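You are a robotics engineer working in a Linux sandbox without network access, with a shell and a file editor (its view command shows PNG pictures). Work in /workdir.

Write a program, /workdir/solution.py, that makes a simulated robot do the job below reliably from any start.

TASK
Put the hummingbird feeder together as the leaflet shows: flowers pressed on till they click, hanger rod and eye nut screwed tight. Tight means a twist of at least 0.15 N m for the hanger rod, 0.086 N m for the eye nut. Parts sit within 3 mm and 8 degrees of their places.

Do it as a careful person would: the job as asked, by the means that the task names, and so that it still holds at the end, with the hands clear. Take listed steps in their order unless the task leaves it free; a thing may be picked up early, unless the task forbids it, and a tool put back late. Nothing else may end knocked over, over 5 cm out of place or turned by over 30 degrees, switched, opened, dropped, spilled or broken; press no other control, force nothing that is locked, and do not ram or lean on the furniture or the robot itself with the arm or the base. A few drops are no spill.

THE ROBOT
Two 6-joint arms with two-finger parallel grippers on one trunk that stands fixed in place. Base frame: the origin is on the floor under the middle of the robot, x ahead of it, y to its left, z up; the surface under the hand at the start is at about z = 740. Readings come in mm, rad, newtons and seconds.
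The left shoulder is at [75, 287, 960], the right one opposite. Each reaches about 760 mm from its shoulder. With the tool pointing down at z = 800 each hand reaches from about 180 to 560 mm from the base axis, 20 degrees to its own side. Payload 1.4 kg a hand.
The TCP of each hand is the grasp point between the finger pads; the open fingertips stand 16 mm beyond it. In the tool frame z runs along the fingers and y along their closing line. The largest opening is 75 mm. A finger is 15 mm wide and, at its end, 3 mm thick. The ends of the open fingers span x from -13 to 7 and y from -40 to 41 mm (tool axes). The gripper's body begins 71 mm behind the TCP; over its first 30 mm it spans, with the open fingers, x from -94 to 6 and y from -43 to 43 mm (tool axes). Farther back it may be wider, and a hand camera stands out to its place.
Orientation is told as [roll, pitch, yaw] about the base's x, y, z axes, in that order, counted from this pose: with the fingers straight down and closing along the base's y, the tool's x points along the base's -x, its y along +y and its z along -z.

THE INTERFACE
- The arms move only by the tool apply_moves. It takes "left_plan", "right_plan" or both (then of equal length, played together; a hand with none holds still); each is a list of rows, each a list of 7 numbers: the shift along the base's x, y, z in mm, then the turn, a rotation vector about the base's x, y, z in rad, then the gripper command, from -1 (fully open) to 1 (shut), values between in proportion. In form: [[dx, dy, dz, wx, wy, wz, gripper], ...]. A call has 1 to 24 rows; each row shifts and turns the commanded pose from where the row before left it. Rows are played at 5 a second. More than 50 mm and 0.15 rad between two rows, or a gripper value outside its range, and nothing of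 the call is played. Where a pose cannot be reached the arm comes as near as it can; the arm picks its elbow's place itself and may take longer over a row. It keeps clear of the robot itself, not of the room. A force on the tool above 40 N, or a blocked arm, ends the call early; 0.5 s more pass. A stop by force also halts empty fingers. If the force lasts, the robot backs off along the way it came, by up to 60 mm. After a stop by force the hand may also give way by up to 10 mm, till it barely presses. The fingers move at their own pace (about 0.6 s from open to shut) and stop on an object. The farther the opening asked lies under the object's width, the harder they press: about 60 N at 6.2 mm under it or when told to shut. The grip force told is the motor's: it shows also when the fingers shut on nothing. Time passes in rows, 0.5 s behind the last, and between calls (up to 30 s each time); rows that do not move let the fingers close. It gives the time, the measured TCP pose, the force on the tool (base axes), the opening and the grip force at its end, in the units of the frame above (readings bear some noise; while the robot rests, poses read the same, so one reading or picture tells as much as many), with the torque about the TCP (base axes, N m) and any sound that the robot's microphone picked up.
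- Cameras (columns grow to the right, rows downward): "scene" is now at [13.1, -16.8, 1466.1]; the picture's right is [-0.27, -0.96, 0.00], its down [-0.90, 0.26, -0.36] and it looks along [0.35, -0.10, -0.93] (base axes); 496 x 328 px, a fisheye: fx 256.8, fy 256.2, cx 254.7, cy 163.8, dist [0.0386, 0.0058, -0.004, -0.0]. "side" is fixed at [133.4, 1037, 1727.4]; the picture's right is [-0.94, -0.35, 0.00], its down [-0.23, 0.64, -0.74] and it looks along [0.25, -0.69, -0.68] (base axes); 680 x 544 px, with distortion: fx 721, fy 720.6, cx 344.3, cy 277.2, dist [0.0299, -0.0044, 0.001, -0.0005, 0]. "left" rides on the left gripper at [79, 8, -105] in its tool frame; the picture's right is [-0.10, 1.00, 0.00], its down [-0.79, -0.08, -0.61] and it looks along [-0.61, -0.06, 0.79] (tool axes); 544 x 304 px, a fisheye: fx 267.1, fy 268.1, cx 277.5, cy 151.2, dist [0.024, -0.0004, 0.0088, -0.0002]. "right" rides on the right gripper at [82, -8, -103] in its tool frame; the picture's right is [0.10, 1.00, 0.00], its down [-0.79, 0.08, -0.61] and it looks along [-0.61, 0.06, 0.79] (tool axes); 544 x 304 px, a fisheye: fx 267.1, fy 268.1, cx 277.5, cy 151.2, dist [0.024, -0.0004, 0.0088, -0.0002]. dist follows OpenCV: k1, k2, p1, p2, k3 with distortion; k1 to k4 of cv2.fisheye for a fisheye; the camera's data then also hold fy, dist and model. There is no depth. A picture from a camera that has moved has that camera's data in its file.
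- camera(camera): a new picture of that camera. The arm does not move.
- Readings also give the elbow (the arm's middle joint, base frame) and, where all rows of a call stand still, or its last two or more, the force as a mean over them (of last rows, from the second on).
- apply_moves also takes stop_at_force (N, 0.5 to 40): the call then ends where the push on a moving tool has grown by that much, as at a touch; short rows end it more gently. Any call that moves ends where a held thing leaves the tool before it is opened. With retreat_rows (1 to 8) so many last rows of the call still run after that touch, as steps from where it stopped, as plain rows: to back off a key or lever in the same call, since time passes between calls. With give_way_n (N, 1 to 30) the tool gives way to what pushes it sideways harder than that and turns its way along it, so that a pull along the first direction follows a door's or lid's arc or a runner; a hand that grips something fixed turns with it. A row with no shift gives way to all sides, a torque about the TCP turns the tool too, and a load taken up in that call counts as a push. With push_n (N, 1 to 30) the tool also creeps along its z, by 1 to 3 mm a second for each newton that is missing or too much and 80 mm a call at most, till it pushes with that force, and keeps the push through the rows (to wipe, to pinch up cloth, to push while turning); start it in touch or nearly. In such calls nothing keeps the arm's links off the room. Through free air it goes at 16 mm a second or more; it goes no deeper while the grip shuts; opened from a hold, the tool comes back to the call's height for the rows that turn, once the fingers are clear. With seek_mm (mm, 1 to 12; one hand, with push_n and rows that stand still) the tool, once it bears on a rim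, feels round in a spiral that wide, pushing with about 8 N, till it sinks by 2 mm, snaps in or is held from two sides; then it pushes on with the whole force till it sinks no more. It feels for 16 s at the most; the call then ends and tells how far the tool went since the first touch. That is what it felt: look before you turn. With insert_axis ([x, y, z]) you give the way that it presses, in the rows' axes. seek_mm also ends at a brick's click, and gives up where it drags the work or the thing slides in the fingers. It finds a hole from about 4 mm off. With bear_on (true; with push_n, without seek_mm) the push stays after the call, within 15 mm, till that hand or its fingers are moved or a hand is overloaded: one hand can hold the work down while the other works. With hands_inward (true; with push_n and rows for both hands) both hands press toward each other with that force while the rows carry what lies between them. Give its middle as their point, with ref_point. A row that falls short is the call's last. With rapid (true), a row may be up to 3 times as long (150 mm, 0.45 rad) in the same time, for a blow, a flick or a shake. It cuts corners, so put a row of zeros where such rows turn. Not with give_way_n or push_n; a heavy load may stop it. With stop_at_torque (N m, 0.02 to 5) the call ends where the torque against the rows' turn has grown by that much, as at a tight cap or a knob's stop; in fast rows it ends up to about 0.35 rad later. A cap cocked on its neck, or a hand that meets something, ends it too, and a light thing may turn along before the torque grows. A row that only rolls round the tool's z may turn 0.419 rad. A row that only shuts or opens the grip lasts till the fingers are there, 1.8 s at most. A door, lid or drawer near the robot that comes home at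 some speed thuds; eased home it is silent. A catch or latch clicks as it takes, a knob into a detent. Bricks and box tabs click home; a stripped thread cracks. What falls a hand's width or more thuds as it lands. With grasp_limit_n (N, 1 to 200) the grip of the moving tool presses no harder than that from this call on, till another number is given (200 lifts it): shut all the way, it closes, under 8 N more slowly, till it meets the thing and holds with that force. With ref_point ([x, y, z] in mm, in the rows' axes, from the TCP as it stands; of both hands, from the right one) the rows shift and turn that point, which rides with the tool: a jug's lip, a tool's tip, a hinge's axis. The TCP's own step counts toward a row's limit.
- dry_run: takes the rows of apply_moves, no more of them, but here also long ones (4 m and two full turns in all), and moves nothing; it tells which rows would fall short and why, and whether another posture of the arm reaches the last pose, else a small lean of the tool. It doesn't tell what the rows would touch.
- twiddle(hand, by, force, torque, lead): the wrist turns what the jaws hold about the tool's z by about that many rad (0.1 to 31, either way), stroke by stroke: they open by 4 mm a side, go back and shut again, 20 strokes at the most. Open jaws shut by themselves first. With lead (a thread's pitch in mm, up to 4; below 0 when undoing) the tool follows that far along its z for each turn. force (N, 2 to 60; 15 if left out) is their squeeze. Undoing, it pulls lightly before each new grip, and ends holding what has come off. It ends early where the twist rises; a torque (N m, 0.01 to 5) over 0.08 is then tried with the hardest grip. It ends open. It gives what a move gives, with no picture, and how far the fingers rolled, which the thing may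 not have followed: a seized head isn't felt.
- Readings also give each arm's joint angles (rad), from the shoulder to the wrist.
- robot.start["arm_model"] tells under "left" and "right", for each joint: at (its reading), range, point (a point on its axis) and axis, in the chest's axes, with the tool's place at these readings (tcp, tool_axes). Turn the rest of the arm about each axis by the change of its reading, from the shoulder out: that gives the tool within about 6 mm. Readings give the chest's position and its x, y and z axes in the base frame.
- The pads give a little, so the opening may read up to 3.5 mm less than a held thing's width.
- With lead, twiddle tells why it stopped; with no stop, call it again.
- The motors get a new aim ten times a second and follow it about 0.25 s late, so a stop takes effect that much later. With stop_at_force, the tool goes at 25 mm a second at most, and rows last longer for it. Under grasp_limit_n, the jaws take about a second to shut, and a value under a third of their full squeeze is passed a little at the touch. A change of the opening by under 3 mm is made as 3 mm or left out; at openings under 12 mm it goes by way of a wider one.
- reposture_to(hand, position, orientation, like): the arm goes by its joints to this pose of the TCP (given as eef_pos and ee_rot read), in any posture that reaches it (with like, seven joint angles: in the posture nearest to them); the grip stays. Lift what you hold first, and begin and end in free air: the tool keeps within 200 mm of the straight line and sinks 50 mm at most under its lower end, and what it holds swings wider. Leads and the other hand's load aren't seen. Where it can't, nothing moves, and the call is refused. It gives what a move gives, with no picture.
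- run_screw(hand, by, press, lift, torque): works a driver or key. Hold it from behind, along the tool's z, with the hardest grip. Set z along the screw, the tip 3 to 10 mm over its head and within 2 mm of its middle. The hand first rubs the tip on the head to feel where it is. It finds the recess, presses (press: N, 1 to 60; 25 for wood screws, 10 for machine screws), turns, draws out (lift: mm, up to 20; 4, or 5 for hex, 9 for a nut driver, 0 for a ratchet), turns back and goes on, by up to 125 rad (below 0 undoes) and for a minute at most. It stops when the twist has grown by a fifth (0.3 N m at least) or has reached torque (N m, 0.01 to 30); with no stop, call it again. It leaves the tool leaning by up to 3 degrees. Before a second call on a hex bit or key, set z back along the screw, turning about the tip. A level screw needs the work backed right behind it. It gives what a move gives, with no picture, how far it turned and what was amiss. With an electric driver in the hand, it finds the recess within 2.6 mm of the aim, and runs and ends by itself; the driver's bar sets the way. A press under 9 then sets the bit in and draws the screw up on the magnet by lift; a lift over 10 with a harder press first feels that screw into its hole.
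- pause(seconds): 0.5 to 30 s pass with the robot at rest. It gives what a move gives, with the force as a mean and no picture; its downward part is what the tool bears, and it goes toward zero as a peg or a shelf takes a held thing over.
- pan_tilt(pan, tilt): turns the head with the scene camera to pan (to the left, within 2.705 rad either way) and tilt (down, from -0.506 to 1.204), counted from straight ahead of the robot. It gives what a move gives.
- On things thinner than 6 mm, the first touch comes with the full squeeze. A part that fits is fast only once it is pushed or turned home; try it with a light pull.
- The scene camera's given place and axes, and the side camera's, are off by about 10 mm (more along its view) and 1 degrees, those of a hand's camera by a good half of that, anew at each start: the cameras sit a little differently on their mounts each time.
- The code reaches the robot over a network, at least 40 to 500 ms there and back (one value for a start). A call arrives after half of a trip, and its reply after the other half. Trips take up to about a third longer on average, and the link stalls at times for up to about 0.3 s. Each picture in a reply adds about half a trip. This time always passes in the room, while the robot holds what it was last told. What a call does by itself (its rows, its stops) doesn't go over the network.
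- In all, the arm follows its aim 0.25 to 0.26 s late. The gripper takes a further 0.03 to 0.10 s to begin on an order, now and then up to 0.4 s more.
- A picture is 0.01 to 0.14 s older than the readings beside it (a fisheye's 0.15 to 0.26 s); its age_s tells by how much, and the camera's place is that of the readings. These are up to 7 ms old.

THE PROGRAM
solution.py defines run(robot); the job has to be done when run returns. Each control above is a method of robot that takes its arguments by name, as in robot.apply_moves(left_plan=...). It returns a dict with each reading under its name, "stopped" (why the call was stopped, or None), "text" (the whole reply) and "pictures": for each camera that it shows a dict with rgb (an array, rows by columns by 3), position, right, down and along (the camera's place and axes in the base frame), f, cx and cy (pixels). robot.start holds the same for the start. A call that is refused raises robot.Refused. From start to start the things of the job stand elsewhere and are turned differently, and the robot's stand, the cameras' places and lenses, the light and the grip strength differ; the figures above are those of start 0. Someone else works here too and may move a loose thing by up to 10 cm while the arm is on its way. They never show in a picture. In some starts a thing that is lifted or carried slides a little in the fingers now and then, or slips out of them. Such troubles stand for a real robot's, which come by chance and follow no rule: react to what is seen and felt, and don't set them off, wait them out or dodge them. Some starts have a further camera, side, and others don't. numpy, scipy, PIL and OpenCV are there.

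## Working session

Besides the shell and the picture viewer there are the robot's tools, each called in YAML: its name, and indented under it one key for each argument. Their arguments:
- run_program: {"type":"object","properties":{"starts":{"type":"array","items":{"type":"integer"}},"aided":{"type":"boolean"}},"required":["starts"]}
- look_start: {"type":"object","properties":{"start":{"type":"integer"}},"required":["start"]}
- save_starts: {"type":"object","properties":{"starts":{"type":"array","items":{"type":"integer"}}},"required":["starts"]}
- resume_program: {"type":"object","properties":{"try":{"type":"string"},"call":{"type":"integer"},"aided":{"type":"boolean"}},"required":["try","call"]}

Start 0 reads:
t: 0.0
left_eef_pos: [254.6, 91.0, 1017.1]
left_ee_rot: [-0.013, 0.005, -0.014]
left_force: [0.7, -0.1, -0.9]
left_moment: [0.01, 0.01, -0.01]
left_gripper_width: 75.0
left_gripper_force: 0.0
left_joint angles: [0.714, 0.182, 0.0, 1.48, 1.477, 1.559, 0.7]
left_elbow: [111.0, 256.0, 1220.0]
right_eef_pos: [246.1, -478.1, 1008.6]
right_ee_rot: [0.002, 0.012, -0.011]
right_force: [-0.1, 0.1, 0.2]
right_moment: [0.05, 0.03, 0.01]
right_gripper_width: 75.0
right_gripper_force: 0.1
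right_joint angles: [-0.656, 0.086, 0.0, 1.623, 1.442, 1.576, -0.646]
right_elbow: [93.9, -325.9, 1222.9]
chest position: [-0.0, -0.1, 960.1]
chest axes: [[1.0, 0.0, 0.0], [0.0, 1.0, 0.0], [0.0, 0.0, 1.0]]
head pan, tilt: [-0.278, 1.201]
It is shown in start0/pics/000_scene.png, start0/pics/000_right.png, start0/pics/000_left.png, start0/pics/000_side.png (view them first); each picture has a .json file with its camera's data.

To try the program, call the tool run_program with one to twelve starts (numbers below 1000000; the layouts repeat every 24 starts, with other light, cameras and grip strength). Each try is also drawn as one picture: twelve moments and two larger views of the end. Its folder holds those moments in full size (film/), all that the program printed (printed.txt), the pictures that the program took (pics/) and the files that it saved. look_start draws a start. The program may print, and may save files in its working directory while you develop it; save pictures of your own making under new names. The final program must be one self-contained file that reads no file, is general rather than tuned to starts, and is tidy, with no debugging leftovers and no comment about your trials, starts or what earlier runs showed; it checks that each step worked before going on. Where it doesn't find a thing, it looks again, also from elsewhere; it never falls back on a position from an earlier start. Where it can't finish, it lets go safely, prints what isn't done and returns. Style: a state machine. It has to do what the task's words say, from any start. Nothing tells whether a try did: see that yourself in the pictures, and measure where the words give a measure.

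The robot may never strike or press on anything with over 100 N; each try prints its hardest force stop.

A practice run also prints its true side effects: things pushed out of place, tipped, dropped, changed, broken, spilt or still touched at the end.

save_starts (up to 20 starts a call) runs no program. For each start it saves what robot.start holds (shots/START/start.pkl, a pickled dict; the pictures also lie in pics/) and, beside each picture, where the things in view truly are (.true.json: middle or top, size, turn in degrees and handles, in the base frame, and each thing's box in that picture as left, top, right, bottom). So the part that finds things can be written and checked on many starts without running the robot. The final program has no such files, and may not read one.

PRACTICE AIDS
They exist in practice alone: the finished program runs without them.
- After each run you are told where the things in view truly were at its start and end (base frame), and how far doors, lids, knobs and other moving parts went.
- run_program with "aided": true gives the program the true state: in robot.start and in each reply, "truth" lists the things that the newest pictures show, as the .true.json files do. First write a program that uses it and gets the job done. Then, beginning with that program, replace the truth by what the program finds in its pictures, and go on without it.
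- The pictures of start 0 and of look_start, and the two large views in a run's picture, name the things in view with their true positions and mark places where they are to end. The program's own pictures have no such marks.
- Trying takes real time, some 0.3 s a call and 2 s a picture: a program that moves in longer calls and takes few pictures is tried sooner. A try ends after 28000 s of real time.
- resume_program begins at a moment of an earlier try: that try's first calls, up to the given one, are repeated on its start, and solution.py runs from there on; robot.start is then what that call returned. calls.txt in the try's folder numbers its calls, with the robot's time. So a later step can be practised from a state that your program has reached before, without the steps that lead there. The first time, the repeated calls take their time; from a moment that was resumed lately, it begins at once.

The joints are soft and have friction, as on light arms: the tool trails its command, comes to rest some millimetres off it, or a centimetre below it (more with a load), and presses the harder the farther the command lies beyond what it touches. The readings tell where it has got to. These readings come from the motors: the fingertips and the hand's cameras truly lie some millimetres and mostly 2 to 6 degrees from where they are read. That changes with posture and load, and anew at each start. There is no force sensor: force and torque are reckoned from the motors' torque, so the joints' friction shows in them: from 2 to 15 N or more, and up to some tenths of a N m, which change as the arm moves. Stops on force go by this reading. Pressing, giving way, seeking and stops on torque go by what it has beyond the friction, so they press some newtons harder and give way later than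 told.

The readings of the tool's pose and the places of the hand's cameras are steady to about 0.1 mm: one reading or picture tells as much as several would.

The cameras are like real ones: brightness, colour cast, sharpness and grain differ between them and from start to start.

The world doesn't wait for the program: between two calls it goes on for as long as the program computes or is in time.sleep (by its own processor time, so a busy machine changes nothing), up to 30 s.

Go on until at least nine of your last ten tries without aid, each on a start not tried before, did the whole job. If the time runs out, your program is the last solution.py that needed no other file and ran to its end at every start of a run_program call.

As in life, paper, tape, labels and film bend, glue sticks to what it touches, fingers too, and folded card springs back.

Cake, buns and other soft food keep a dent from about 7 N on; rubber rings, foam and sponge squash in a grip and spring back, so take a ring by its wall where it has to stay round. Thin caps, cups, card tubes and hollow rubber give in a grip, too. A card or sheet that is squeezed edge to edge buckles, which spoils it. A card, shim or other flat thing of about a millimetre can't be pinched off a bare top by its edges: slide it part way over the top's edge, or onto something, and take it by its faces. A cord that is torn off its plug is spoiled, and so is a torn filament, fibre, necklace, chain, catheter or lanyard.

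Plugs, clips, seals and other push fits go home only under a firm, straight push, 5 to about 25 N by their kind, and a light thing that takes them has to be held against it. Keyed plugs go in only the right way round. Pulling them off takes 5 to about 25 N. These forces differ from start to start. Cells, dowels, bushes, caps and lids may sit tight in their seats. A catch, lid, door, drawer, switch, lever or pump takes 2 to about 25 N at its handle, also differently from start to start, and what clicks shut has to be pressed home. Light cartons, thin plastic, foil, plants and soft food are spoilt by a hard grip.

```bash
cd /workdir; ls -laR . | head -50; nproc; free -g; python3 -c "import cv2, numpy, scipy; print(cv2.__version__, numpy.__version__, scipy.__version__)"; for f in start0/pics/*.json; do echo $f; cat $f; echo; done
```

```text
.:
total 16
drwxr-xr-x  4 agent agent 4096 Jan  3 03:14 .
drwxr-xr-x 22 root  root  4096 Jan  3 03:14 ..
drwxr-xr-x  2 agent agent 4096 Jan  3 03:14 pics
drwxr-xr-x  3 agent agent 4096 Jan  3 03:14 start0

./pics:
total 8
drwxr-xr-x 2 agent agent 4096 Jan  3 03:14 .
drwxr-xr-x 4 agent agent 4096 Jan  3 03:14 ..

./start0:
total 12
drwxr-xr-x 3 agent agent 4096 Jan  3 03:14 .
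drwxr-xr-x 4 agent agent 4096 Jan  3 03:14 ..
drwxr-xr-x 2 agent agent 4096 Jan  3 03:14 pics

./start0/pics:
total 1232
drwxr-xr-x 2 agent agent   4096 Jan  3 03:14 .
drwxr-xr-x 3 agent agent   4096 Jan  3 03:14 ..
-rw-r--r-- 1 agent agent    273 Jan  1  1970 000_left.json
-rw-r--r-- 1 agent agent 254181 Jan  1  1970 000_left.png
-rw-r--r-- 1 agent agent    272 Jan  1  1970 000_right.json
-rw-r--r-- 1 agent agent 269761 Jan  1  1970 000_right.png
-rw-r--r-- 1 agent agent    268 Jan  1  1970 000_scene.json
-rw-r--r-- 1 agent agent 241796 Jan  1  1970 000_scene.png
-rw-r--r-- 1 agent agent    276 Jan  1  1970 000_side.json
-rw-r--r-- 1 agent agent 460043 Jan  1  1970 000_side.png
2
               total        used        free      shared  buff/cache   available
Mem:               3           0           3           0           0           3
Swap:              0           0           0
4.12.0 2.3.5 1.16.1
start0/pics/000_left.json
{"position": [176.9, 100.8, 1123.0], "right": [0.1129, 0.9935, -0.0121], "down": [0.7888, -0.0822, 0.6091], "along": [0.6041, -0.0782, -0.793], "f": 267.1, "cx": 277.5, "cy": 151.2, "fy": 268.1, "dist": [0.024, -0.0004, 0.0088, -0.0002], "model": "fisheye", "age_s": 0.233}
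start0/pics/000_right.json
{"position": [165.5, -485.1, 1111.8], "right": [-0.0858, 0.9963, 0.0028], "down": [0.7944, 0.0666, 0.6038], "along": [0.6013, 0.054, -0.7972], "f": 267.1, "cx": 277.5, "cy": 151.2, "fy": 268.1, "dist": [0.024, -0.0004, 0.0088, -0.0002], "model": "fisheye", "age_s": 0.196}
start0/pics/000_scene.json
{"position": [13.1, -16.8, 1466.1], "right": [-0.2737, -0.9618, 0.0], "down": [-0.8965, 0.2551, -0.3624], "along": [0.3485, -0.0992, -0.932], "f": 256.8, "cx": 254.7, "cy": 163.8, "fy": 256.2, "dist": [0.0386, 0.0058, -0.004, -0.0], "model": "fisheye", "age_s": 0.217}
start0/pics/000_side.json
{"position": [133.4, 1037.0, 1727.4], "right": [-0.9383, -0.3457, 0.0], "down": [-0.2342, 0.6357, -0.7355], "along": [0.2543, -0.6902, -0.6775], "f": 721.0, "cx": 344.3, "cy": 277.2, "fy": 720.6, "dist": [0.0299, -0.0044, 0.001, -0.0005, 0], "model": "radial", "age_s": 0.029}
```

View /workdir/start0/pics/000_scene.png

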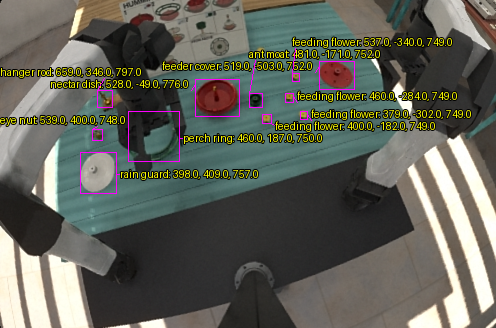

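View /workdir/start0/pics/000_right.png

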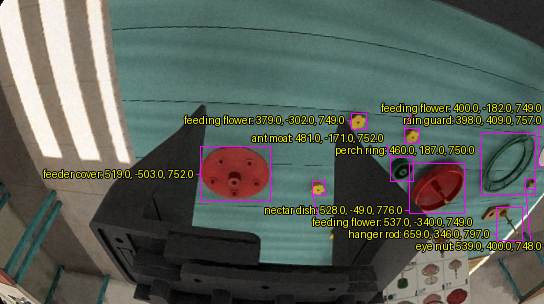

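View /workdir/start0/pics/000_left.png

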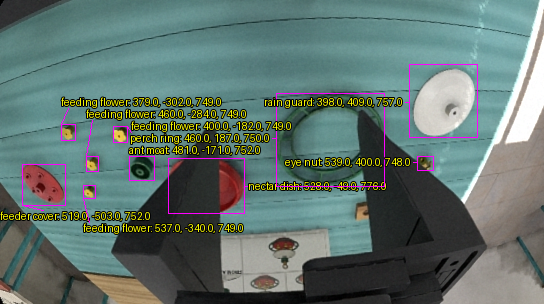

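View /workdir/start0/pics/000_side.png

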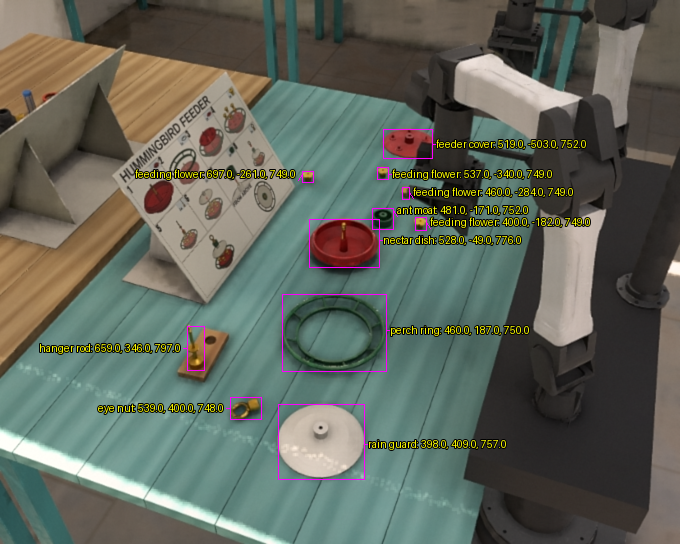

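save_starts:
  starts: [0,1,2,3,4,5,6,7,8,9,10,11]

```text
shots/0: start.pkl, pics/000_scene.true.json, pics/000_right.true.json, pics/000_left.true.json, pics/000_side.true.json
shots/1: start.pkl, pics/000_scene.true.json, pics/000_right.true.json, pics/000_left.true.json, pics/000_side.true.json
shots/2: start.pkl, pics/000_scene.true.json, pics/000_right.true.json, pics/000_left.true.json, pics/000_side.true.json
shots/3: start.pkl, pics/000_scene.true.json, pics/000_right.true.json, pics/000_left.true.json, pics/000_side.true.json
shots/4: start.pkl, pics/000_scene.true.json, pics/000_right.true.json, pics/000_left.true.json, pics/000_side.true.json
shots/5: start.pkl, pics/000_scene.true.json, pics/000_right.true.json, pics/000_left.true.json, pics/000_side.true.json
shots/6: start.pkl, pics/000_scene.true.json, pics/000_right.true.json, pics/000_left.true.json, pics/000_side.true.json
shots/7: start.pkl, pics/000_scene.true.json, pics/000_right.true.json, pics/000_left.true.json, pics/000_side.true.json
shots/8: start.pkl, pics/000_scene.true.json, pics/000_right.true.json, pics/000_left.true.json, pics/000_side.true.json
shots/9: start.pkl, pics/000_scene.true.json, pics/000_right.true.json, pics/000_left.true.json, pics/000_side.true.json
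shots/10: start.pkl, pics/000_scene.true.json, pics/000_right.true.json, pics/000_left.true.json, pics/000_side.true.json
shots/11: start.pkl, pics/000_scene.true.json, pics/000_right.true.json, pics/000_left.true.json, pics/000_side.true.json
```

```bash
cd /workdir; ls -la shots/0 shots/0/pics; cat shots/0/pics/000_side.true.json; python3 -c "
import pickle
d=pickle.load(open('shots/0/start.pkl','rb'))
for k,v in d.items():
    if k=='pictures':
        for c,p in v.items(): print(c,{a:(b if a!='rgb' else b.shape) for a,b in p.items()})
    else: print(k,repr(v))
"
```

```text
shots/0:
total 2548
drwxr-xr-x  3 agent agent    4096 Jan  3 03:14 .
drwxr-xr-x 14 agent agent    4096 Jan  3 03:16 ..
drwxr-xr-x  2 agent agent    4096 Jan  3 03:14 pics
-rw-r--r--  1 agent agent 2595572 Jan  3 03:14 start.pkl

shots/0/pics:
total 1232
drwxr-xr-x 2 agent agent   4096 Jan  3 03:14 .
drwxr-xr-x 3 agent agent   4096 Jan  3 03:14 ..
-rw-r--r-- 1 agent agent    273 Jan  1  1970 000_left.json
-rw-r--r-- 1 agent agent 252292 Jan  1  1970 000_left.png
-rw-r--r-- 1 agent agent   2018 Jan  1  1970 000_left.true.json
-rw-r--r-- 1 agent agent    272 Jan  1  1970 000_right.json
-rw-r--r-- 1 agent agent 269219 Jan  1  1970 000_right.png
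-rw-r--r-- 1 agent agent   2028 Jan  1  1970 000_right.true.json
-rw-r--r-- 1 agent agent    268 Jan  1  1970 000_scene.json
-rw-r--r-- 1 agent agent 231617 Jan  1  1970 000_scene.png
-rw-r--r-- 1 agent agent   2046 Jan  1  1970 000_scene.true.json
-rw-r--r-- 1 agent agent    276 Jan  1  1970 000_side.json
-rw-r--r-- 1 agent agent 460047 Jan  1  1970 000_side.png
-rw-r--r-- 1 agent agent   2057 Jan  1  1970 000_side.true.json
{"time_s": 0.0, "things": [{"name": "nectar dish", "centre": [528.0, -49.0, 776.0], "size": [146.0, 146.0, 73.0], "yaw": -84.0, "tilt": 0, "foot_top_z": [740.0, 813.0], "box": [309, 219, 379, 267]}, {"name": "perch ring", "centre": [460.0, 187.0, 750.0], "size": [192.0, 192.0, 20.0], "yaw": -101.0, "tilt": 0, "foot_top_z": [740.0, 760.0], "box": [282, 294, 386, 371]}, {"name": "feeder cover", "centre": [519.0, -503.0, 752.0], "size": [132.0, 132.0, 24.0], "yaw": 17.0, "tilt": 0, "foot_top_z": [740.0, 764.0], "box": [383, 129, 432, 158]}, {"name": "rain guard", "centre": [398.0, 409.0, 757.0], "size": [140.0, 140.0, 34.0], "yaw": 158.0, "tilt": 0, "foot_top_z": [740.0, 774.0], "box": [278, 404, 364, 479]}, {"name": "ant moat", "centre": [481.0, -171.0, 752.0], "size": [46.0, 46.0, 23.0], "yaw": 84.0, "tilt": 0, "foot_top_z": [740.0, 763.0], "box": [372, 208, 393, 229]}, {"name": "feeding flower", "centre": [400.0, -182.0, 749.0], "size": [27.0, 27.0, 19.0], "yaw": 77.0, "tilt": 0, "foot_top_z": [740.0, 759.0], "box": [415, 217, 426, 230]}, {"name": "feeding flower", "centre": [460.0, -284.0, 749.0], "size": [27.0, 27.0, 19.0], "yaw": 69.0, "tilt": 0, "foot_top_z": [740.0, 759.0], "box": [402, 187, 409, 199]}, {"name": "feeding flower", "centre": [537.0, -340.0, 749.0], "size": [27.0, 27.0, 19.0], "yaw": -39.0, "tilt": 0, "foot_top_z": [740.0, 759.0],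 "box": [377, 167, 388, 179]}, {"name": "feeding flower", "centre": [379.0, -302.0, 749.0], "size": [27.0, 27.0, 19.0], "yaw": 66.0, "tilt": 0, "foot_top_z": [740.0, 759.0]}, {"name": "feeding flower", "centre": [697.0, -261.0, 749.0], "size": [27.0, 27.0, 19.0], "yaw": 22.0, "tilt": 0, "foot_top_z": [740.0, 759.0], "box": [302, 171, 313, 182]}, {"name": "hanger rod", "centre": [659.0, 346.0, 797.0], "size": [26.0, 26.0, 105.0], "yaw": -86.0, "tilt": 0, "foot_top_z": [745.0, 850.0], "box": [187, 326, 204, 370]}, {"name": "eye nut", "centre": [539.0, 400.0, 748.0], "size": [35.0, 20.0, 50.0], "yaw": 129.0, "tilt": 103, "foot_top_z": [732.0, 763.0], "box": [230, 397, 261, 419]}]}stopped None
text 't: 0.0\nleft_eef_pos: [254.6, 91.0, 1017.1]\nleft_ee_rot: [-0.013, 0.005, -0.014]\nleft_force: [0.7, -0.1, -0.9]\nleft_moment: [0.01, 0.01, -0.01]\nleft_gripper_width: 75.0\nleft_gripper_force: 0.0\nleft_joint angles: [0.714, 0.182, 0.0, 1.48, 1.477, 1.559, 0.7]\nleft_elbow: [111.0, 256.0, 1220.0]\nright_eef_pos: [246.1, -478.1, 1008.6]\nright_ee_rot: [0.002, 0.012, -0.011]\nright_force: [-0.1, 0.1, 0.2]\nright_moment: [0.05, 0.03, 0.01]\nright_gripper_width: 75.0\nright_gripper_force: 0.1\nright_joint angles: [-0.656, 0.086, 0.0, 1.623, 1.442, 1.576, -0.646]\nright_elbow: [93.9, -325.9, 1222.9]\nchest position: [-0.0, -0.1, 960.1]\nchest axes: [[1.0, 0.0, 0.0], [0.0, 1.0, 0.0], [0.0, 0.0, 1.0]]\nhead pan, tilt: [-0.278, 1.201]'
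t 0.0
left_eef_pos [254.6, 91.0, 1017.1]
left_ee_rot [-0.013, 0.005, -0.014]
left_force [0.7, -0.1, -0.9]
left_moment [0.01, 0.01, -0.01]
left_gripper_width 75.0
left_gripper_force 0.0
left_joint angles [0.714, 0.182, 0.0, 1.48, 1.477, 1.559, 0.7]
left_elbow [111.0, 256.0, 1220.0]
right_eef_pos [246.1, -478.1, 1008.6]
right_ee_rot [0.002, 0.012, -0.011]
right_force [-0.1, 0.1, 0.2]
right_moment [0.05, 0.03, 0.01]
right_gripper_width 75.0
right_gripper_force 0.1
right_joint angles [-0.656, 0.086, 0.0, 1.623, 1.442, 1.576, -0.646]
right_elbow [93.9, -325.9, 1222.9]
chest position [-0.0, -0.1, 960.1]
chest axes [[1.0, 0.0, 0.0], [0.0, 1.0, 0.0], [0.0, 0.0, 1.0]]
head pan, tilt [-0.278, 1.201]
scene {'position': array([  13.1,  -16.8, 1466.1]), 'right': array([-0.2737, -0.9618,  0.    ]), 'down': array([-0.8965,  0.2551, -0.3624]), 'along': array([ 0.3485, -0.0992, -0.932 ]), 'f': 256.8, 'cx': 254.7, 'cy': 163.8, 'fy': 256.2, 'dist': array([ 0.0386,  0.0058, -0.004 , -0.    ]), 'model': 'fisheye', 'age_s': 0.217, 'rgb': (328, 496, 3)}
right {'position': array([ 165.5, -485.1, 1111.8]), 'right': array([-0.0858,  0.9963,  0.0028]), 'down': array([0.7944, 0.0666, 0.6038]), 'along': array([ 0.6013,  0.054 , -0.7972]), 'f': 267.1, 'cx': 277.5, 'cy': 151.2, 'fy': 268.1, 'dist': array([ 0.024 , -0.0004,  0.0088, -0.0002]), 'model': 'fisheye', 'age_s': 0.196, 'rgb': (304, 544, 3)}
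left {'position': array([ 176.9,  100.8, 1123. ]), 'right': array([ 0.1129,  0.9935, -0.0121]), 'down': array([ 0.7888, -0.0822,  0.6091]), 'along': array([ 0.6041, -0.0782, -0.793 ]), 'f': 267.1, 'cx': 277.5, 'cy': 151.2, 'fy': 268.1, 'dist': array([ 0.024 , -0.0004,  0.0088, -0.0002]), 'model': 'fisheye', 'age_s': 0.233, 'rgb': (304, 544, 3)}
side {'position': array([ 133.4, 1037. , 1727.4]), 'right': array([-0.9383, -0.3457,  0.    ]), 'down': array([-0.2342,  0.6357, -0.7355]), 'along': array([ 0.2543, -0.6902, -0.6775]), 'f': 721.0, 'cx': 344.3, 'cy': 277.2, 'fy': 720.6, 'dist': array([ 0.0299, -0.0044,  0.001 , -0.0005,  0.    ]), 'model': 'radial', 'age_s': 0.029, 'rgb': (544, 680, 3)}
arm_model {'left': {'at': [0.71419, 0.18151, 0.0, 1.47986, 1.47725, 1.55788, 0.69953], 'range': [[-2.58309, 3.01942], [-1.53589, 2.05949], [0.0, 0.0], [0.03491, 3.05433], [-1.53589, 1.53589], [0.03491, 3.10669], [-2.05949, 2.05949]], 'point': [[60.0, 300.0, -40.9], [75.1, 286.9, 0.0], [75.1, 286.9, 0.0], [111.1, 255.7, 259.7], [299.6, 92.3, 297.2], [329.6, 66.3, 223.4], [299.6, 91.8, 187.9]], 'axis': [[0.0, 0.0, -1.0], [0.6549, 0.7557, 0.0], [0.0, 0.0, 0.0], [0.6549, 0.7557, 0.0], [0.6549, 0.7557, 0.0], [0.7557, -0.6549, 0.0029], [0.0062, 0.0116, 0.9999]], 'slides': [False, False, False, False, False, False, False], 'tcp': [254.7, 90.9, 57.2], 'tool_axes': [[-0.9999, 0.0146, 0.0061], [0.0145, 0.9998, -0.0117], [-0.0062, -0.0116, -0.9999]]}, 'right': {'at': [-0.65659, 0.08622, 0.0, 1.62385, 1.44164, 1.57673, -0.6456], 'range': [[-2.58309, 3.01942], [-1.53589, 2.05949], [0.0, 0.0], [0.03491, 3.05433], [-1.53589, 1.53589], [0.03491, 3.10669], [-2.05949, 2.05949]], 'point': [[60.0, -300.0, -40.9], [75.9, -312.2, 0.0], [75.9, -312.2, 0.0], [93.9, -326.1, 263.0], [292.7, -479.3, 288.4], [323.3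, -502.9, 214.0], [291.7, -478.8, 179.1]], 'axis': [[0.0, 0.0, 1.0], [0.6104, 0.7921, 0.0], [0.0, 0.0, 0.0], [0.6104, 0.7921, 0.0], [0.6104, 0.7921, 0.0], [-0.7921, 0.6103, 0.0101], [-0.0116, 0.0015, -0.9999]], 'slides': [False, False, False, False, False, False, False], 'tcp': [246.1, -478.1, 48.6], 'tool_axes': [[-0.9999, 0.0108, 0.0116], [0.0109, 0.9999, 0.0013], [-0.0116, 0.0015, -0.9999]]}}
```

save_starts:
  starts: [12,13,14,15,16,17,18,19,20,21,22,23]

```text
shots/12: start.pkl, pics/000_scene.true.json, pics/000_right.true.json, pics/000_left.true.json, pics/000_side.true.json
shots/13: start.pkl, pics/000_scene.true.json, pics/000_right.true.json, pics/000_left.true.json, pics/000_side.true.json
shots/14: start.pkl, pics/000_scene.true.json, pics/000_right.true.json, pics/000_left.true.json, pics/000_side.true.json
shots/15: start.pkl, pics/000_scene.true.json, pics/000_right.true.json, pics/000_left.true.json, pics/000_side.true.json
shots/16: start.pkl, pics/000_scene.true.json, pics/000_right.true.json, pics/000_left.true.json, pics/000_side.true.json
shots/17: start.pkl, pics/000_scene.true.json, pics/000_right.true.json, pics/000_left.true.json, pics/000_side.true.json
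shots/18: start.pkl, pics/000_scene.true.json, pics/000_right.true.json, pics/000_left.true.json, pics/000_side.true.json
shots/19: start.pkl, pics/000_scene.true.json, pics/000_right.true.json, pics/000_left.true.json, pics/000_side.true.json
shots/20: start.pkl, pics/000_scene.true.json, pics/000_right.true.json, pics/000_left.true.json, pics/000_side.true.json
shots/21: start.pkl, pics/000_scene.true.json, pics/000_right.true.json, pics/000_left.true.json, pics/000_side.true.json
shots/22: start.pkl, pics/000_scene.true.json, pics/000_right.true.json, pics/000_left.true.json, pics/000_side.true.json
shots/23: start.pkl, pics/000_scene.true.json, pics/000_right.true.json, pics/000_left.true.json, pics/000_side.true.json
```

```bash
cd /workdir; cat > /tmp/a.py <<'E'
import pickle, json, glob, numpy as np, cv2
for s in range(24):
    d=pickle.load(open(f'shots/{s}/start.pkl','rb'))
    th={}
    for f in glob.glob(f'shots/{s}/pics/*.true.json'):
        for t in json.load(open(f))['things']:
            th[(t['name'],tuple(t['centre']))]=t
    print(s, list(d['pictures']), d['left_eef_pos'], d['right_eef_pos'], d['head pan, tilt'], d['chest position'])
    print('   ', '; '.join(f"{k[0][:6] if k[0]!='feeding flower' else 'fl'} {int(k[1][0])},{int(k[1][1])},{int(k[1][2])}"+(f" t{t['tilt']} y{t['yaw']}" if t['tilt'] else '') for k,t in sorted(th.items())))
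ims=[]
for s in range(24):
    d=pickle.load(open(f'shots/{s}/start.pkl','rb'))
    ims.append(d['pictures']['scene']['rgb'][:,:,::-1])
for k in range(2):
    cv2.imwrite(f'/tmp/m{k}.png', np.vstack([np.hstack(ims[k*12+i*3:k*12+i*3+3]) for i in range(4)]))
E
python3 /tmp/a.py
```

```text
0 ['scene', 'right', 'left', 'side'] [254.6, 91.0, 1017.1] [246.1, -478.1, 1008.6] [-0.278, 1.201] [-0.0, -0.1, 960.1]
    ant mo 481,-171,752; eye nu 539,400,748 t103 y129.0; feeder 519,-503,752; fl 379,-302,749; fl 400,-182,749; fl 460,-284,749; fl 537,-340,749; fl 697,-261,749; hanger 659,346,797; nectar 528,-49,776; perch  460,187,750; rain g 398,409,757
1 ['scene', 'right', 'left', 'side'] [311.4, 114.8, 963.2] [297.1, -148.9, 962.8] [0.351, 1.037] [0.0, -0.0, 959.9]
    ant mo 665,32,752; eye nu 652,269,748 t103 y70.0; feeder 301,2,752; fl 406,-195,749; fl 482,-131,749; fl 563,-468,749; fl 568,-247,749; fl 686,-97,749; hanger 605,478,797; nectar 487,58,776; perch  435,281,750; rain g 388,542,757
2 ['scene', 'right', 'left', 'side'] [276.2, 441.3, 961.2] [275.1, -188.3, 1020.1] [0.4, 1.201] [0.1, 0.0, 959.9]
    ant mo 497,-314,752; eye nu 661,185,748 t103 y-46.0; feeder 341,4,752; fl 246,-156,749; fl 393,-248,749; fl 453,-457,749; fl 585,-231,749; fl 657,-170,749; hanger 659,377,797; nectar 561,-19,776; perch  471,242,750; rain g 421,502,757
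3 ['scene', 'right', 'left', 'side'] [306.1, 130.1, 985.3] [349.2, -180.3, 964.4] [-0.159, 1.201] [0.0, 0.1, 960.1]
    ant mo 660,-163,752; eye nu 646,53,748 t103 y-70.0; feeder 483,-263,752; fl 304,-238,749; fl 366,-414,749; fl 568,-398,749; fl 659,-296,749; fl 678,-49,749; hanger 652,367,797; nectar 435,-14,776; perch  457,215,750; rain g 411,457,757
4 ['scene', 'right', 'left', 'side'] [258.5, 80.0, 1023.7] [289.0, -163.4, 1005.6] [0.096, 0.787] [0.1, -0.0, 960.1]
    ant mo 392,-449,752; drille 580,198,746; eye nu 603,393,748 t103 y-64.0; feeder 500,-243,752; fl 345,-237,749; fl 421,-354,749; fl 541,-107,749; fl 619,-37,749; fl 629,-92,749; hanger 568,225,797; nectar 426,-44,776; perch  369,199,750; rain g 345,438,757
5 ['scene', 'right', 'left', 'side'] [303.3, 133.2, 963.7] [255.7, -467.6, 986.3] [0.4, 1.201] [-0.1, 0.1, 959.9]
    ant mo 625,-353,752; eye nu 694,420,748 t103 y83.0; feeder 532,-207,752; fl 329,-238,749; fl 335,-422,749; fl 341,-101,749; fl 369,-7,749; fl 459,-483,749; hanger 699,340,797; nectar 488,7,776; perch  494,206,750; rain g 382,409,757
6 ['scene', 'right', 'left', 'side'] [341.6, 197.2, 964.1] [284.7, -430.9, 962.7] [0.56, 1.201] [-0.0, -0.0, 960.1]
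    ant mo 447,-185,752; eye nu 265,221,748 t103 y-16.0; feeder 317,62,752; fl 366,-223,749; fl 468,-252,749; fl 533,-101,749; fl 563,-330,749; fl 669,-134,749; hanger 729,409,797; nectar 596,98,776; perch  572,325,750; rain g 493,532,757
7 ['scene', 'right', 'left', 'side'] [290.1, 164.7, 997.3] [301.3, -138.4, 993.2] [-0.199, 1.007] [-0.1, 0.0, 960.0]
    ant mo 344,-436,752; eye nu 584,102,748 t103 y-61.0; feeder 512,-139,752; fl 271,-185,749; fl 346,-271,749; fl 505,-331,749; fl 529,-270,749; fl 563,18,749; hanger 702,373,797; nectar 420,45,776; perch  494,277,750; rain g 554,508,757
8 ['scene', 'right', 'left', 'side'] [290.5, 164.2, 1023.4] [294.7, -418.3, 984.6] [0.421, 0.939] [-0.1, -0.1, 959.9]
    ant mo 489,-209,752; eye nu 584,-13,748 t103 y18.0; feeder 633,-351,752; fl 403,-374,749; fl 478,12,749; fl 519,-109,749; fl 586,-185,749; fl 621,-130,749; hanger 605,359,797; nectar 316,41,776; perch  424,278,750; rain g 422,494,757
9 ['scene', 'right', 'left', 'side'] [282.5, 175.8, 1016.0] [276.9, -437.3, 961.1] [0.323, 1.201] [-0.0, 0.2, 960.0]
    ant mo 338,-287,752; eye nu 750,310,748 t102 y155.0; feeder 495,-142,752; fl 292,-187,749; fl 336,6,749; fl 477,-315,749; fl 655,-258,749; fl 660,-72,749; hanger 698,384,797; nectar 539,44,776; perch  518,237,750; rain g 431,480,757
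10 ['scene', 'right', 'left', 'side'] [291.6, 160.7, 994.3] [283.9, -428.8, 960.4] [0.017, 1.201] [0.1, -0.1, 960.0]
    ant mo 641,72,752; eye nu 583,467,748 t103 y122.0; feeder 411,-78,752; fl 354,-206,749; fl 479,-400,749; fl 503,-217,749; fl 518,-273,749; fl 569,-84,749; hanger 764,403,797; nectar 420,99,776; perch  534,304,750; rain g 387,523,757
11 ['scene', 'right', 'left', 'side'] [322.8, 90.7, 963.5] [296.6, -259.0, 963.5] [-0.271, 0.768] [-0.1, -0.2, 960.0]
    ant mo 423,-544,752; eye nu 759,246,748 t103 y-162.0; feeder 611,-91,752; fl 432,-294,749; fl 498,-433,749; fl 553,-396,749; fl 598,-295,749; fl 705,-264,749; hanger 691,295,797; nectar 404,-135,776; perch  560,105,750; rain g 382,325,757
12 ['scene', 'right', 'left', 'side'] [309.0, 248.4, 1015.3] [294.6, -405.9, 959.1] [0.094, 0.77] [-0.0, 0.0, 960.0]
    ant mo 660,-126,752; eye nu 686,330,748 t103 y-111.0; feeder 489,-115,752; fl 299,3,749; fl 337,-176,749; fl 400,-402,749; fl 555,-376,749; fl 564,7,749; hanger 620,503,797; nectar 452,81,776; perch  502,276,750; rain g 432,522,757
13 ['scene', 'right', 'left', 'side'] [265.2, 51.7, 966.9] [233.9, -498.4, 961.9] [0.34, 0.969] [0.1, 0.2, 960.2]
    ant mo 514,-337,752; eye nu 616,-71,748 t103 y73.0; feeder 302,-158,752; fl 372,-377,749; fl 433,-526,749; fl 525,-411,749; fl 650,-438,749; fl 666,-281,749; hanger 597,356,797; nectar 479,-59,776; perch  468,132,750; rain g 308,389,757
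14 ['scene', 'right', 'left', 'side'] [290.8, 164.0, 1018.6] [287.2, -418.2, 960.3] [0.365, 0.843] [0.1, -0.1, 960.0]
    ant mo 567,-304,752; eye nu 326,280,748 t103 y5.0; feeder 344,-108,752; fl 385,-220,749; fl 387,110,749; fl 575,-218,749; fl 633,-60,749; fl 635,-131,749; hanger 634,509,797; nectar 515,120,776; perch  510,305,750; rain g 378,557,757
15 ['scene', 'right', 'left', 'side'] [265.0, 456.2, 963.4] [303.3, -133.6, 964.5] [0.374, 1.201] [-0.0, 0.0, 960.1]
    ant mo 433,-171,752; eye nu 636,389,748 t103 y-60.0; feeder 708,-436,752; fl 355,-374,749; fl 453,-304,749; fl 542,-113,749; fl 549,-247,749; fl 550,-9,749; hanger 725,281,797; nectar 428,-42,776; perch  509,174,750; rain g 390,384,757
16 ['scene', 'right', 'left', 'side'] [354.8, 252.9, 964.2] [297.6, -402.8, 962.4] [0.234, 0.942] [-0.0, 0.1, 959.9]
    ant mo 415,-129,752; drille 660,336,746; eye nu 721,505,748 t103 y-160.0; feeder 324,-290,752; fl 436,-283,749; fl 442,23,749; fl 500,-246,749; fl 568,-180,749; fl 589,-43,749; hanger 645,362,797; nectar 589,186,776; perch  367,303,750; rain g 465,568,757
17 ['scene', 'right', 'left', 'side'] [336.6, 208.6, 963.7] [318.2, -90.5, 964.6] [0.506, 0.841] [-0.0, 0.3, 960.1]
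    ant mo 511,-288,752; eye nu 638,140,748 t103 y89.0; feeder 440,-118,752; fl 310,-319,749; fl 314,-196,749; fl 419,-309,749; fl 605,-106,749; fl 620,0,749; hanger 708,414,797; nectar 494,109,776; perch  469,332,750; rain g 392,588,757
18 ['scene', 'right', 'left', 'side'] [265.3, 464.8, 990.1] [263.2, -465.1, 989.8] [-0.003, 0.679] [0.2, 0.0, 960.0]
    ant mo 773,-252,752; eye nu 579,246,748 t103 y45.0; feeder 418,-119,752; fl 415,-284,749; fl 528,-280,749; fl 559,-362,749; fl 588,-128,749; fl 699,-391,749; hanger 697,402,797; nectar 503,57,776; perch  414,283,750; rain g 597,529,757
19 ['scene', 'right', 'left', 'side'] [265.4, -53.8, 967.8] [298.1, -366.4, 1024.7] [-0.559, 0.717] [0.0, 0.1, 960.1]
    ant mo 144,-607,752; eye nu 567,-324,748 t103 y-126.0; feeder 288,-362,752; fl 59,-636,749; fl 224,-464,749; fl 244,-518,749; fl 427,-672,749; fl 433,-420,749; hanger 772,-153,797; nectar 418,-261,776; perch  543,-103,750; rain g 617,110,757
20 ['scene', 'right', 'left', 'side'] [291.4, 162.9, 1023.4] [274.7, -446.0, 993.8] [-0.19, 1.107] [0.0, -0.0, 960.2]
    ant mo 513,-379,752; eye nu 321,150,748 t103 y19.0; feeder 495,-199,752; fl 306,-225,749; fl 346,13,749; fl 530,-453,749; fl 622,-430,749; fl 646,-153,749; hanger 644,415,797; nectar 573,-4,776; perch  504,201,750; rain g 495,417,757
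21 ['scene', 'right', 'left', 'side'] [319.6, 233.0, 961.8] [296.6, -402.2, 961.0] [-0.182, 1.201] [0.0, 0.2, 960.1]
    ant mo 402,-395,752; eye nu 647,324,748 t103 y-134.0; feeder 246,12,752; fl 352,-6,749; fl 498,-144,749; fl 528,-249,749; fl 603,-199,749; fl 762,-144,749; hanger 638,499,797; nectar 470,110,776; perch  388,344,750; rain g 470,558,757
22 ['scene', 'right', 'left', 'side'] [283.6, 427.7, 962.3] [345.9, -188.7, 964.3] [-0.478, 1.117] [-0.1, -0.1, 959.9]
    ant mo 419,-346,752; eye nu 457,21,748 t103 y137.0; feeder 502,-504,752; fl 247,-368,749; fl 351,-158,749; fl 548,-324,749; fl 559,-260,749; fl 597,-113,749; hanger 680,212,797; nectar 481,-128,776; perch  481,185,750; rain g 561,421,757
23 ['scene', 'right', 'left', 'side'] [337.4, 208.5, 986.9] [291.0, -414.1, 962.4] [-0.002, 0.826] [0.2, 0.1, 960.0]
    ant mo 517,35,752; eye nu 675,540,748 t103 y-61.0; feeder 295,-291,752; fl 407,-101,749; fl 467,-209,749; fl 534,137,749; fl 571,-75,749; fl 647,-118,749; hanger 714,427,797; nectar 349,83,776; perch  469,319,750; rain g 462,553,757
```

View /tmp/m0.png

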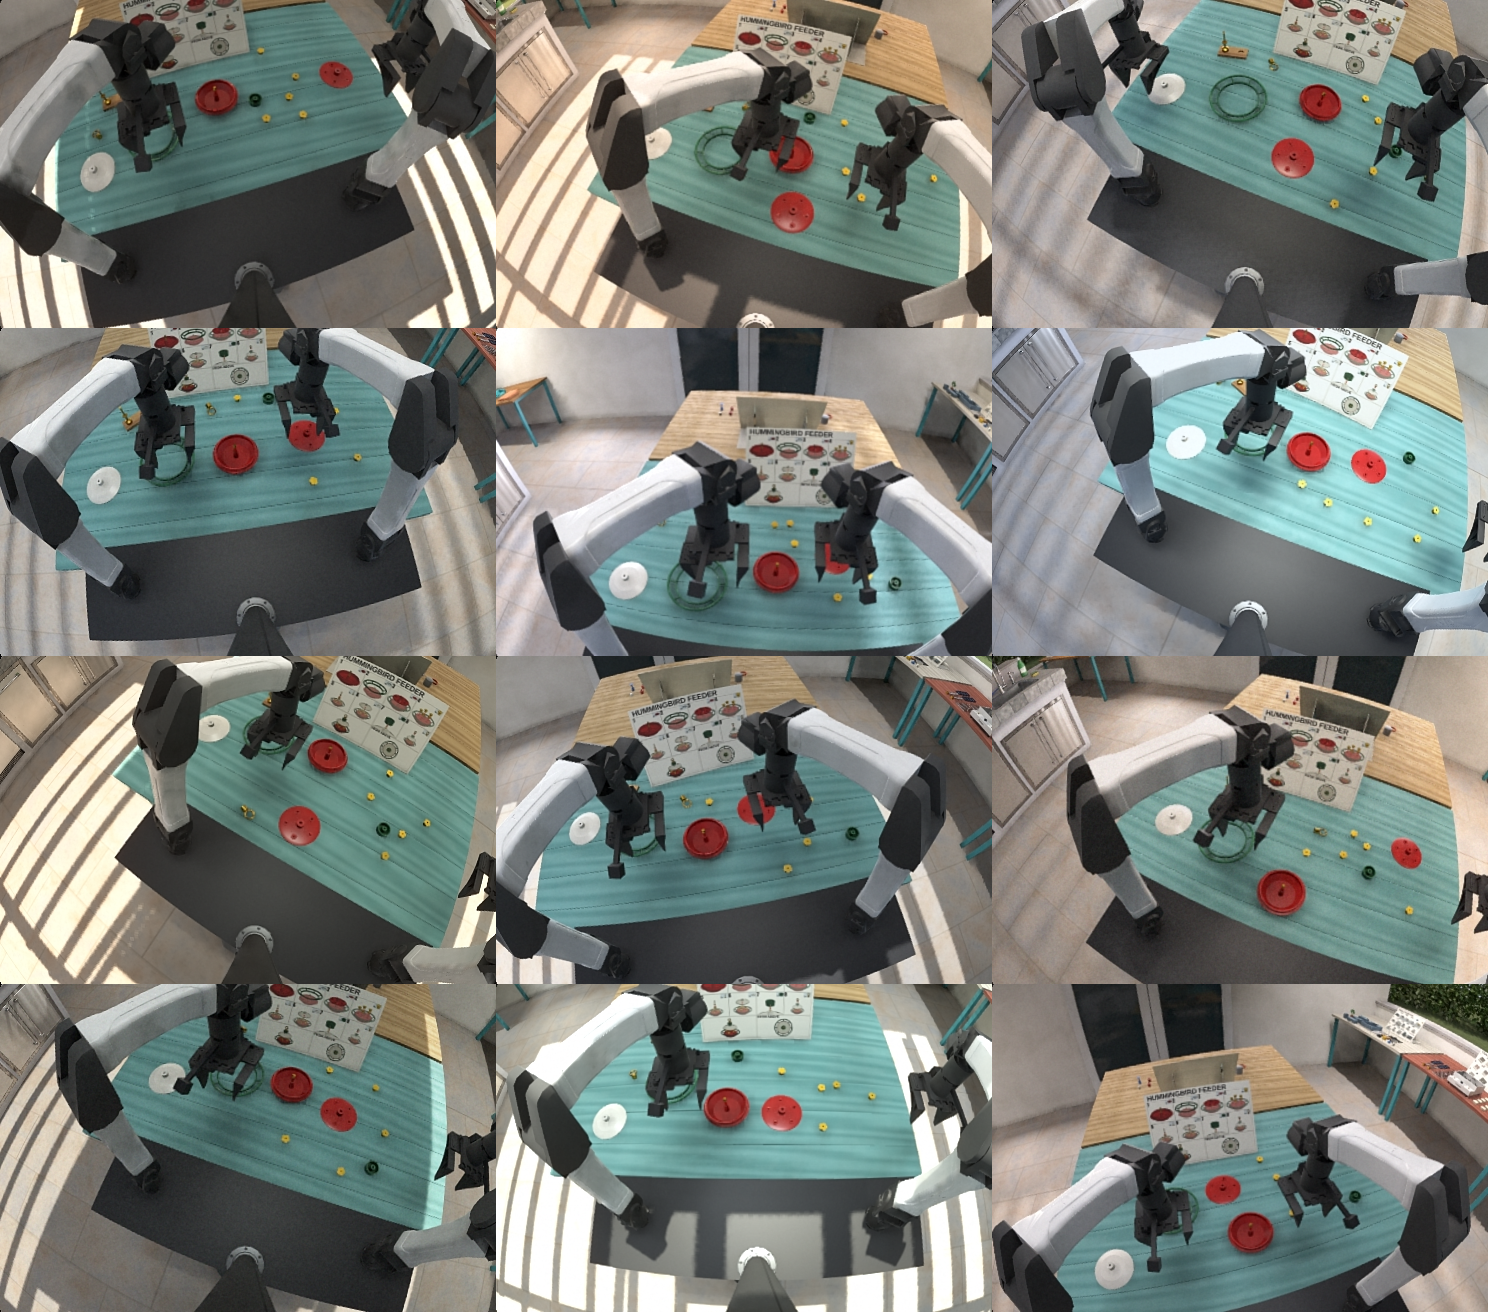

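View /tmp/m1.png

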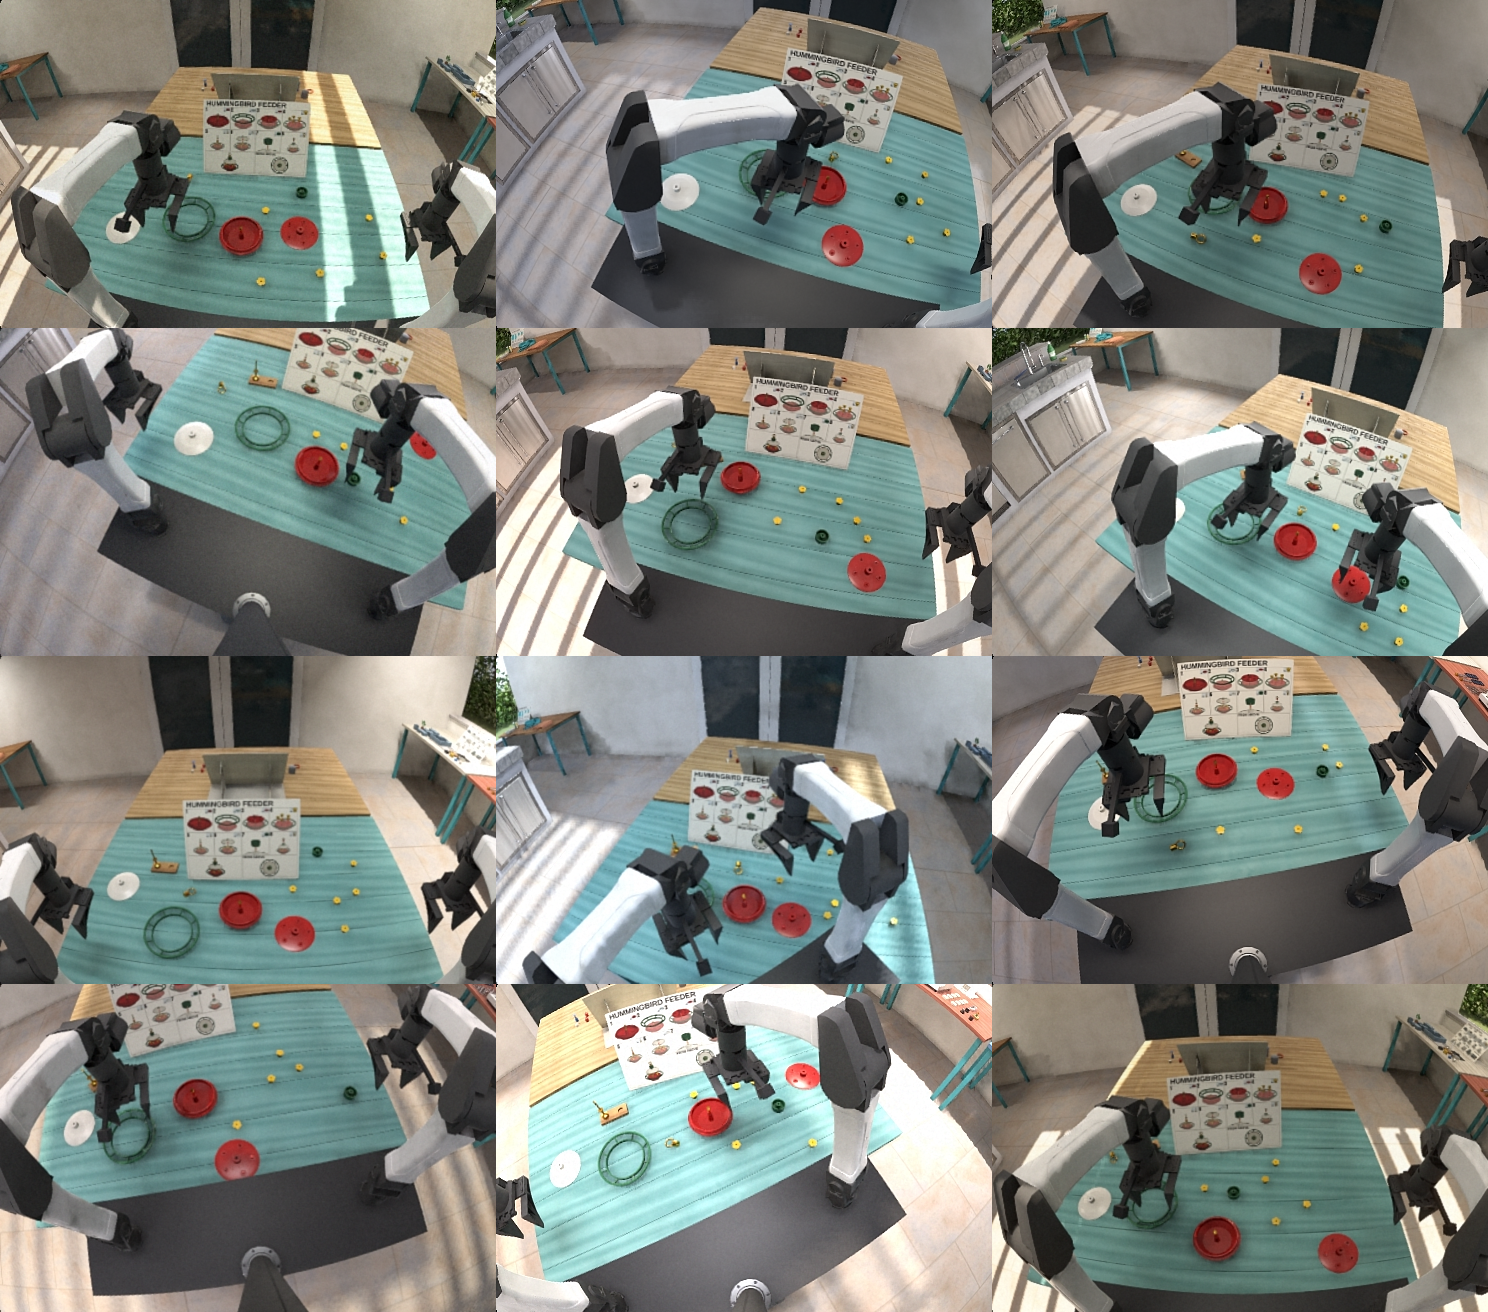

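```bash
cd /workdir; mkdir -p dev; cat > dev/base0.py <<'E'
import numpy as np, cv2
from scipy.spatial.transform import Rotation as Rot
R0 = np.diag([-1.0, 1.0, -1.0])
def rpy2R(r): return Rot.from_euler('xyz', r).as_matrix() @ R0
class Arm:
    def __init__(s, robot, side):
        s.robot, s.side = robot, side
        s.r = robot.start
        s.p = np.array(s.r[side+'_eef_pos'], float); s.R = rpy2R(s.r[side+'_ee_rot']); s.g = -1.0
    def go(s, p, R=None, g=None, step=40, hold=1, **kw):
        p = np.array(p, float); R = s.R if R is None else R
        if g is not None: s.g = g
        d = p - s.p; w = Rot.from_matrix(R @ s.R.T).as_rotvec()
        n = max(1, int(np.ceil(max(np.linalg.norm(d)/step, np.linalg.norm(w)/0.14))))
        rows = [list(d/n)+list(w/n)+[s.g]]*n + [[0]*6+[s.g]]*hold
        for i in range(0, len(rows), 24):
            s.r = s.robot.apply_moves(**{s.side+'_plan': rows[i:i+24]}, **kw)
        s.p, s.R = p, R
        print(s.side, 'cmd', p.round(1), 'got', s.r[s.side+'_eef_pos'], s.r[s.side+'_ee_rot'], s.r[s.side+'_force'], s.r['stopped'], list(s.r['pictures']))
        return s.r
E
cat dev/base0.py > solution.py; cat >> solution.py <<'E'
def run(robot):
    L = Arm(robot,'left'); Rr = Arm(robot,'right')
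    r = L.go([400, 60, 1000], rpy2R([0,-0.5,0]))
    print(r['text'])
    print(r.keys())
    r = robot.camera(camera='left'); print(r['text']); print(r.keys())
    r = L.go([620, 60, 960], rpy2R([0,-0.5,0])); robot.camera(camera='left')
    r = L.go([680, 60, 960], rpy2R([0,-0.5,0])); robot.camera(camera='left')
    r = robot.dry_run(left_plan=[[200,0,0,0,0,0,-1]]); print(r)
E
```

```text
(no output)
```

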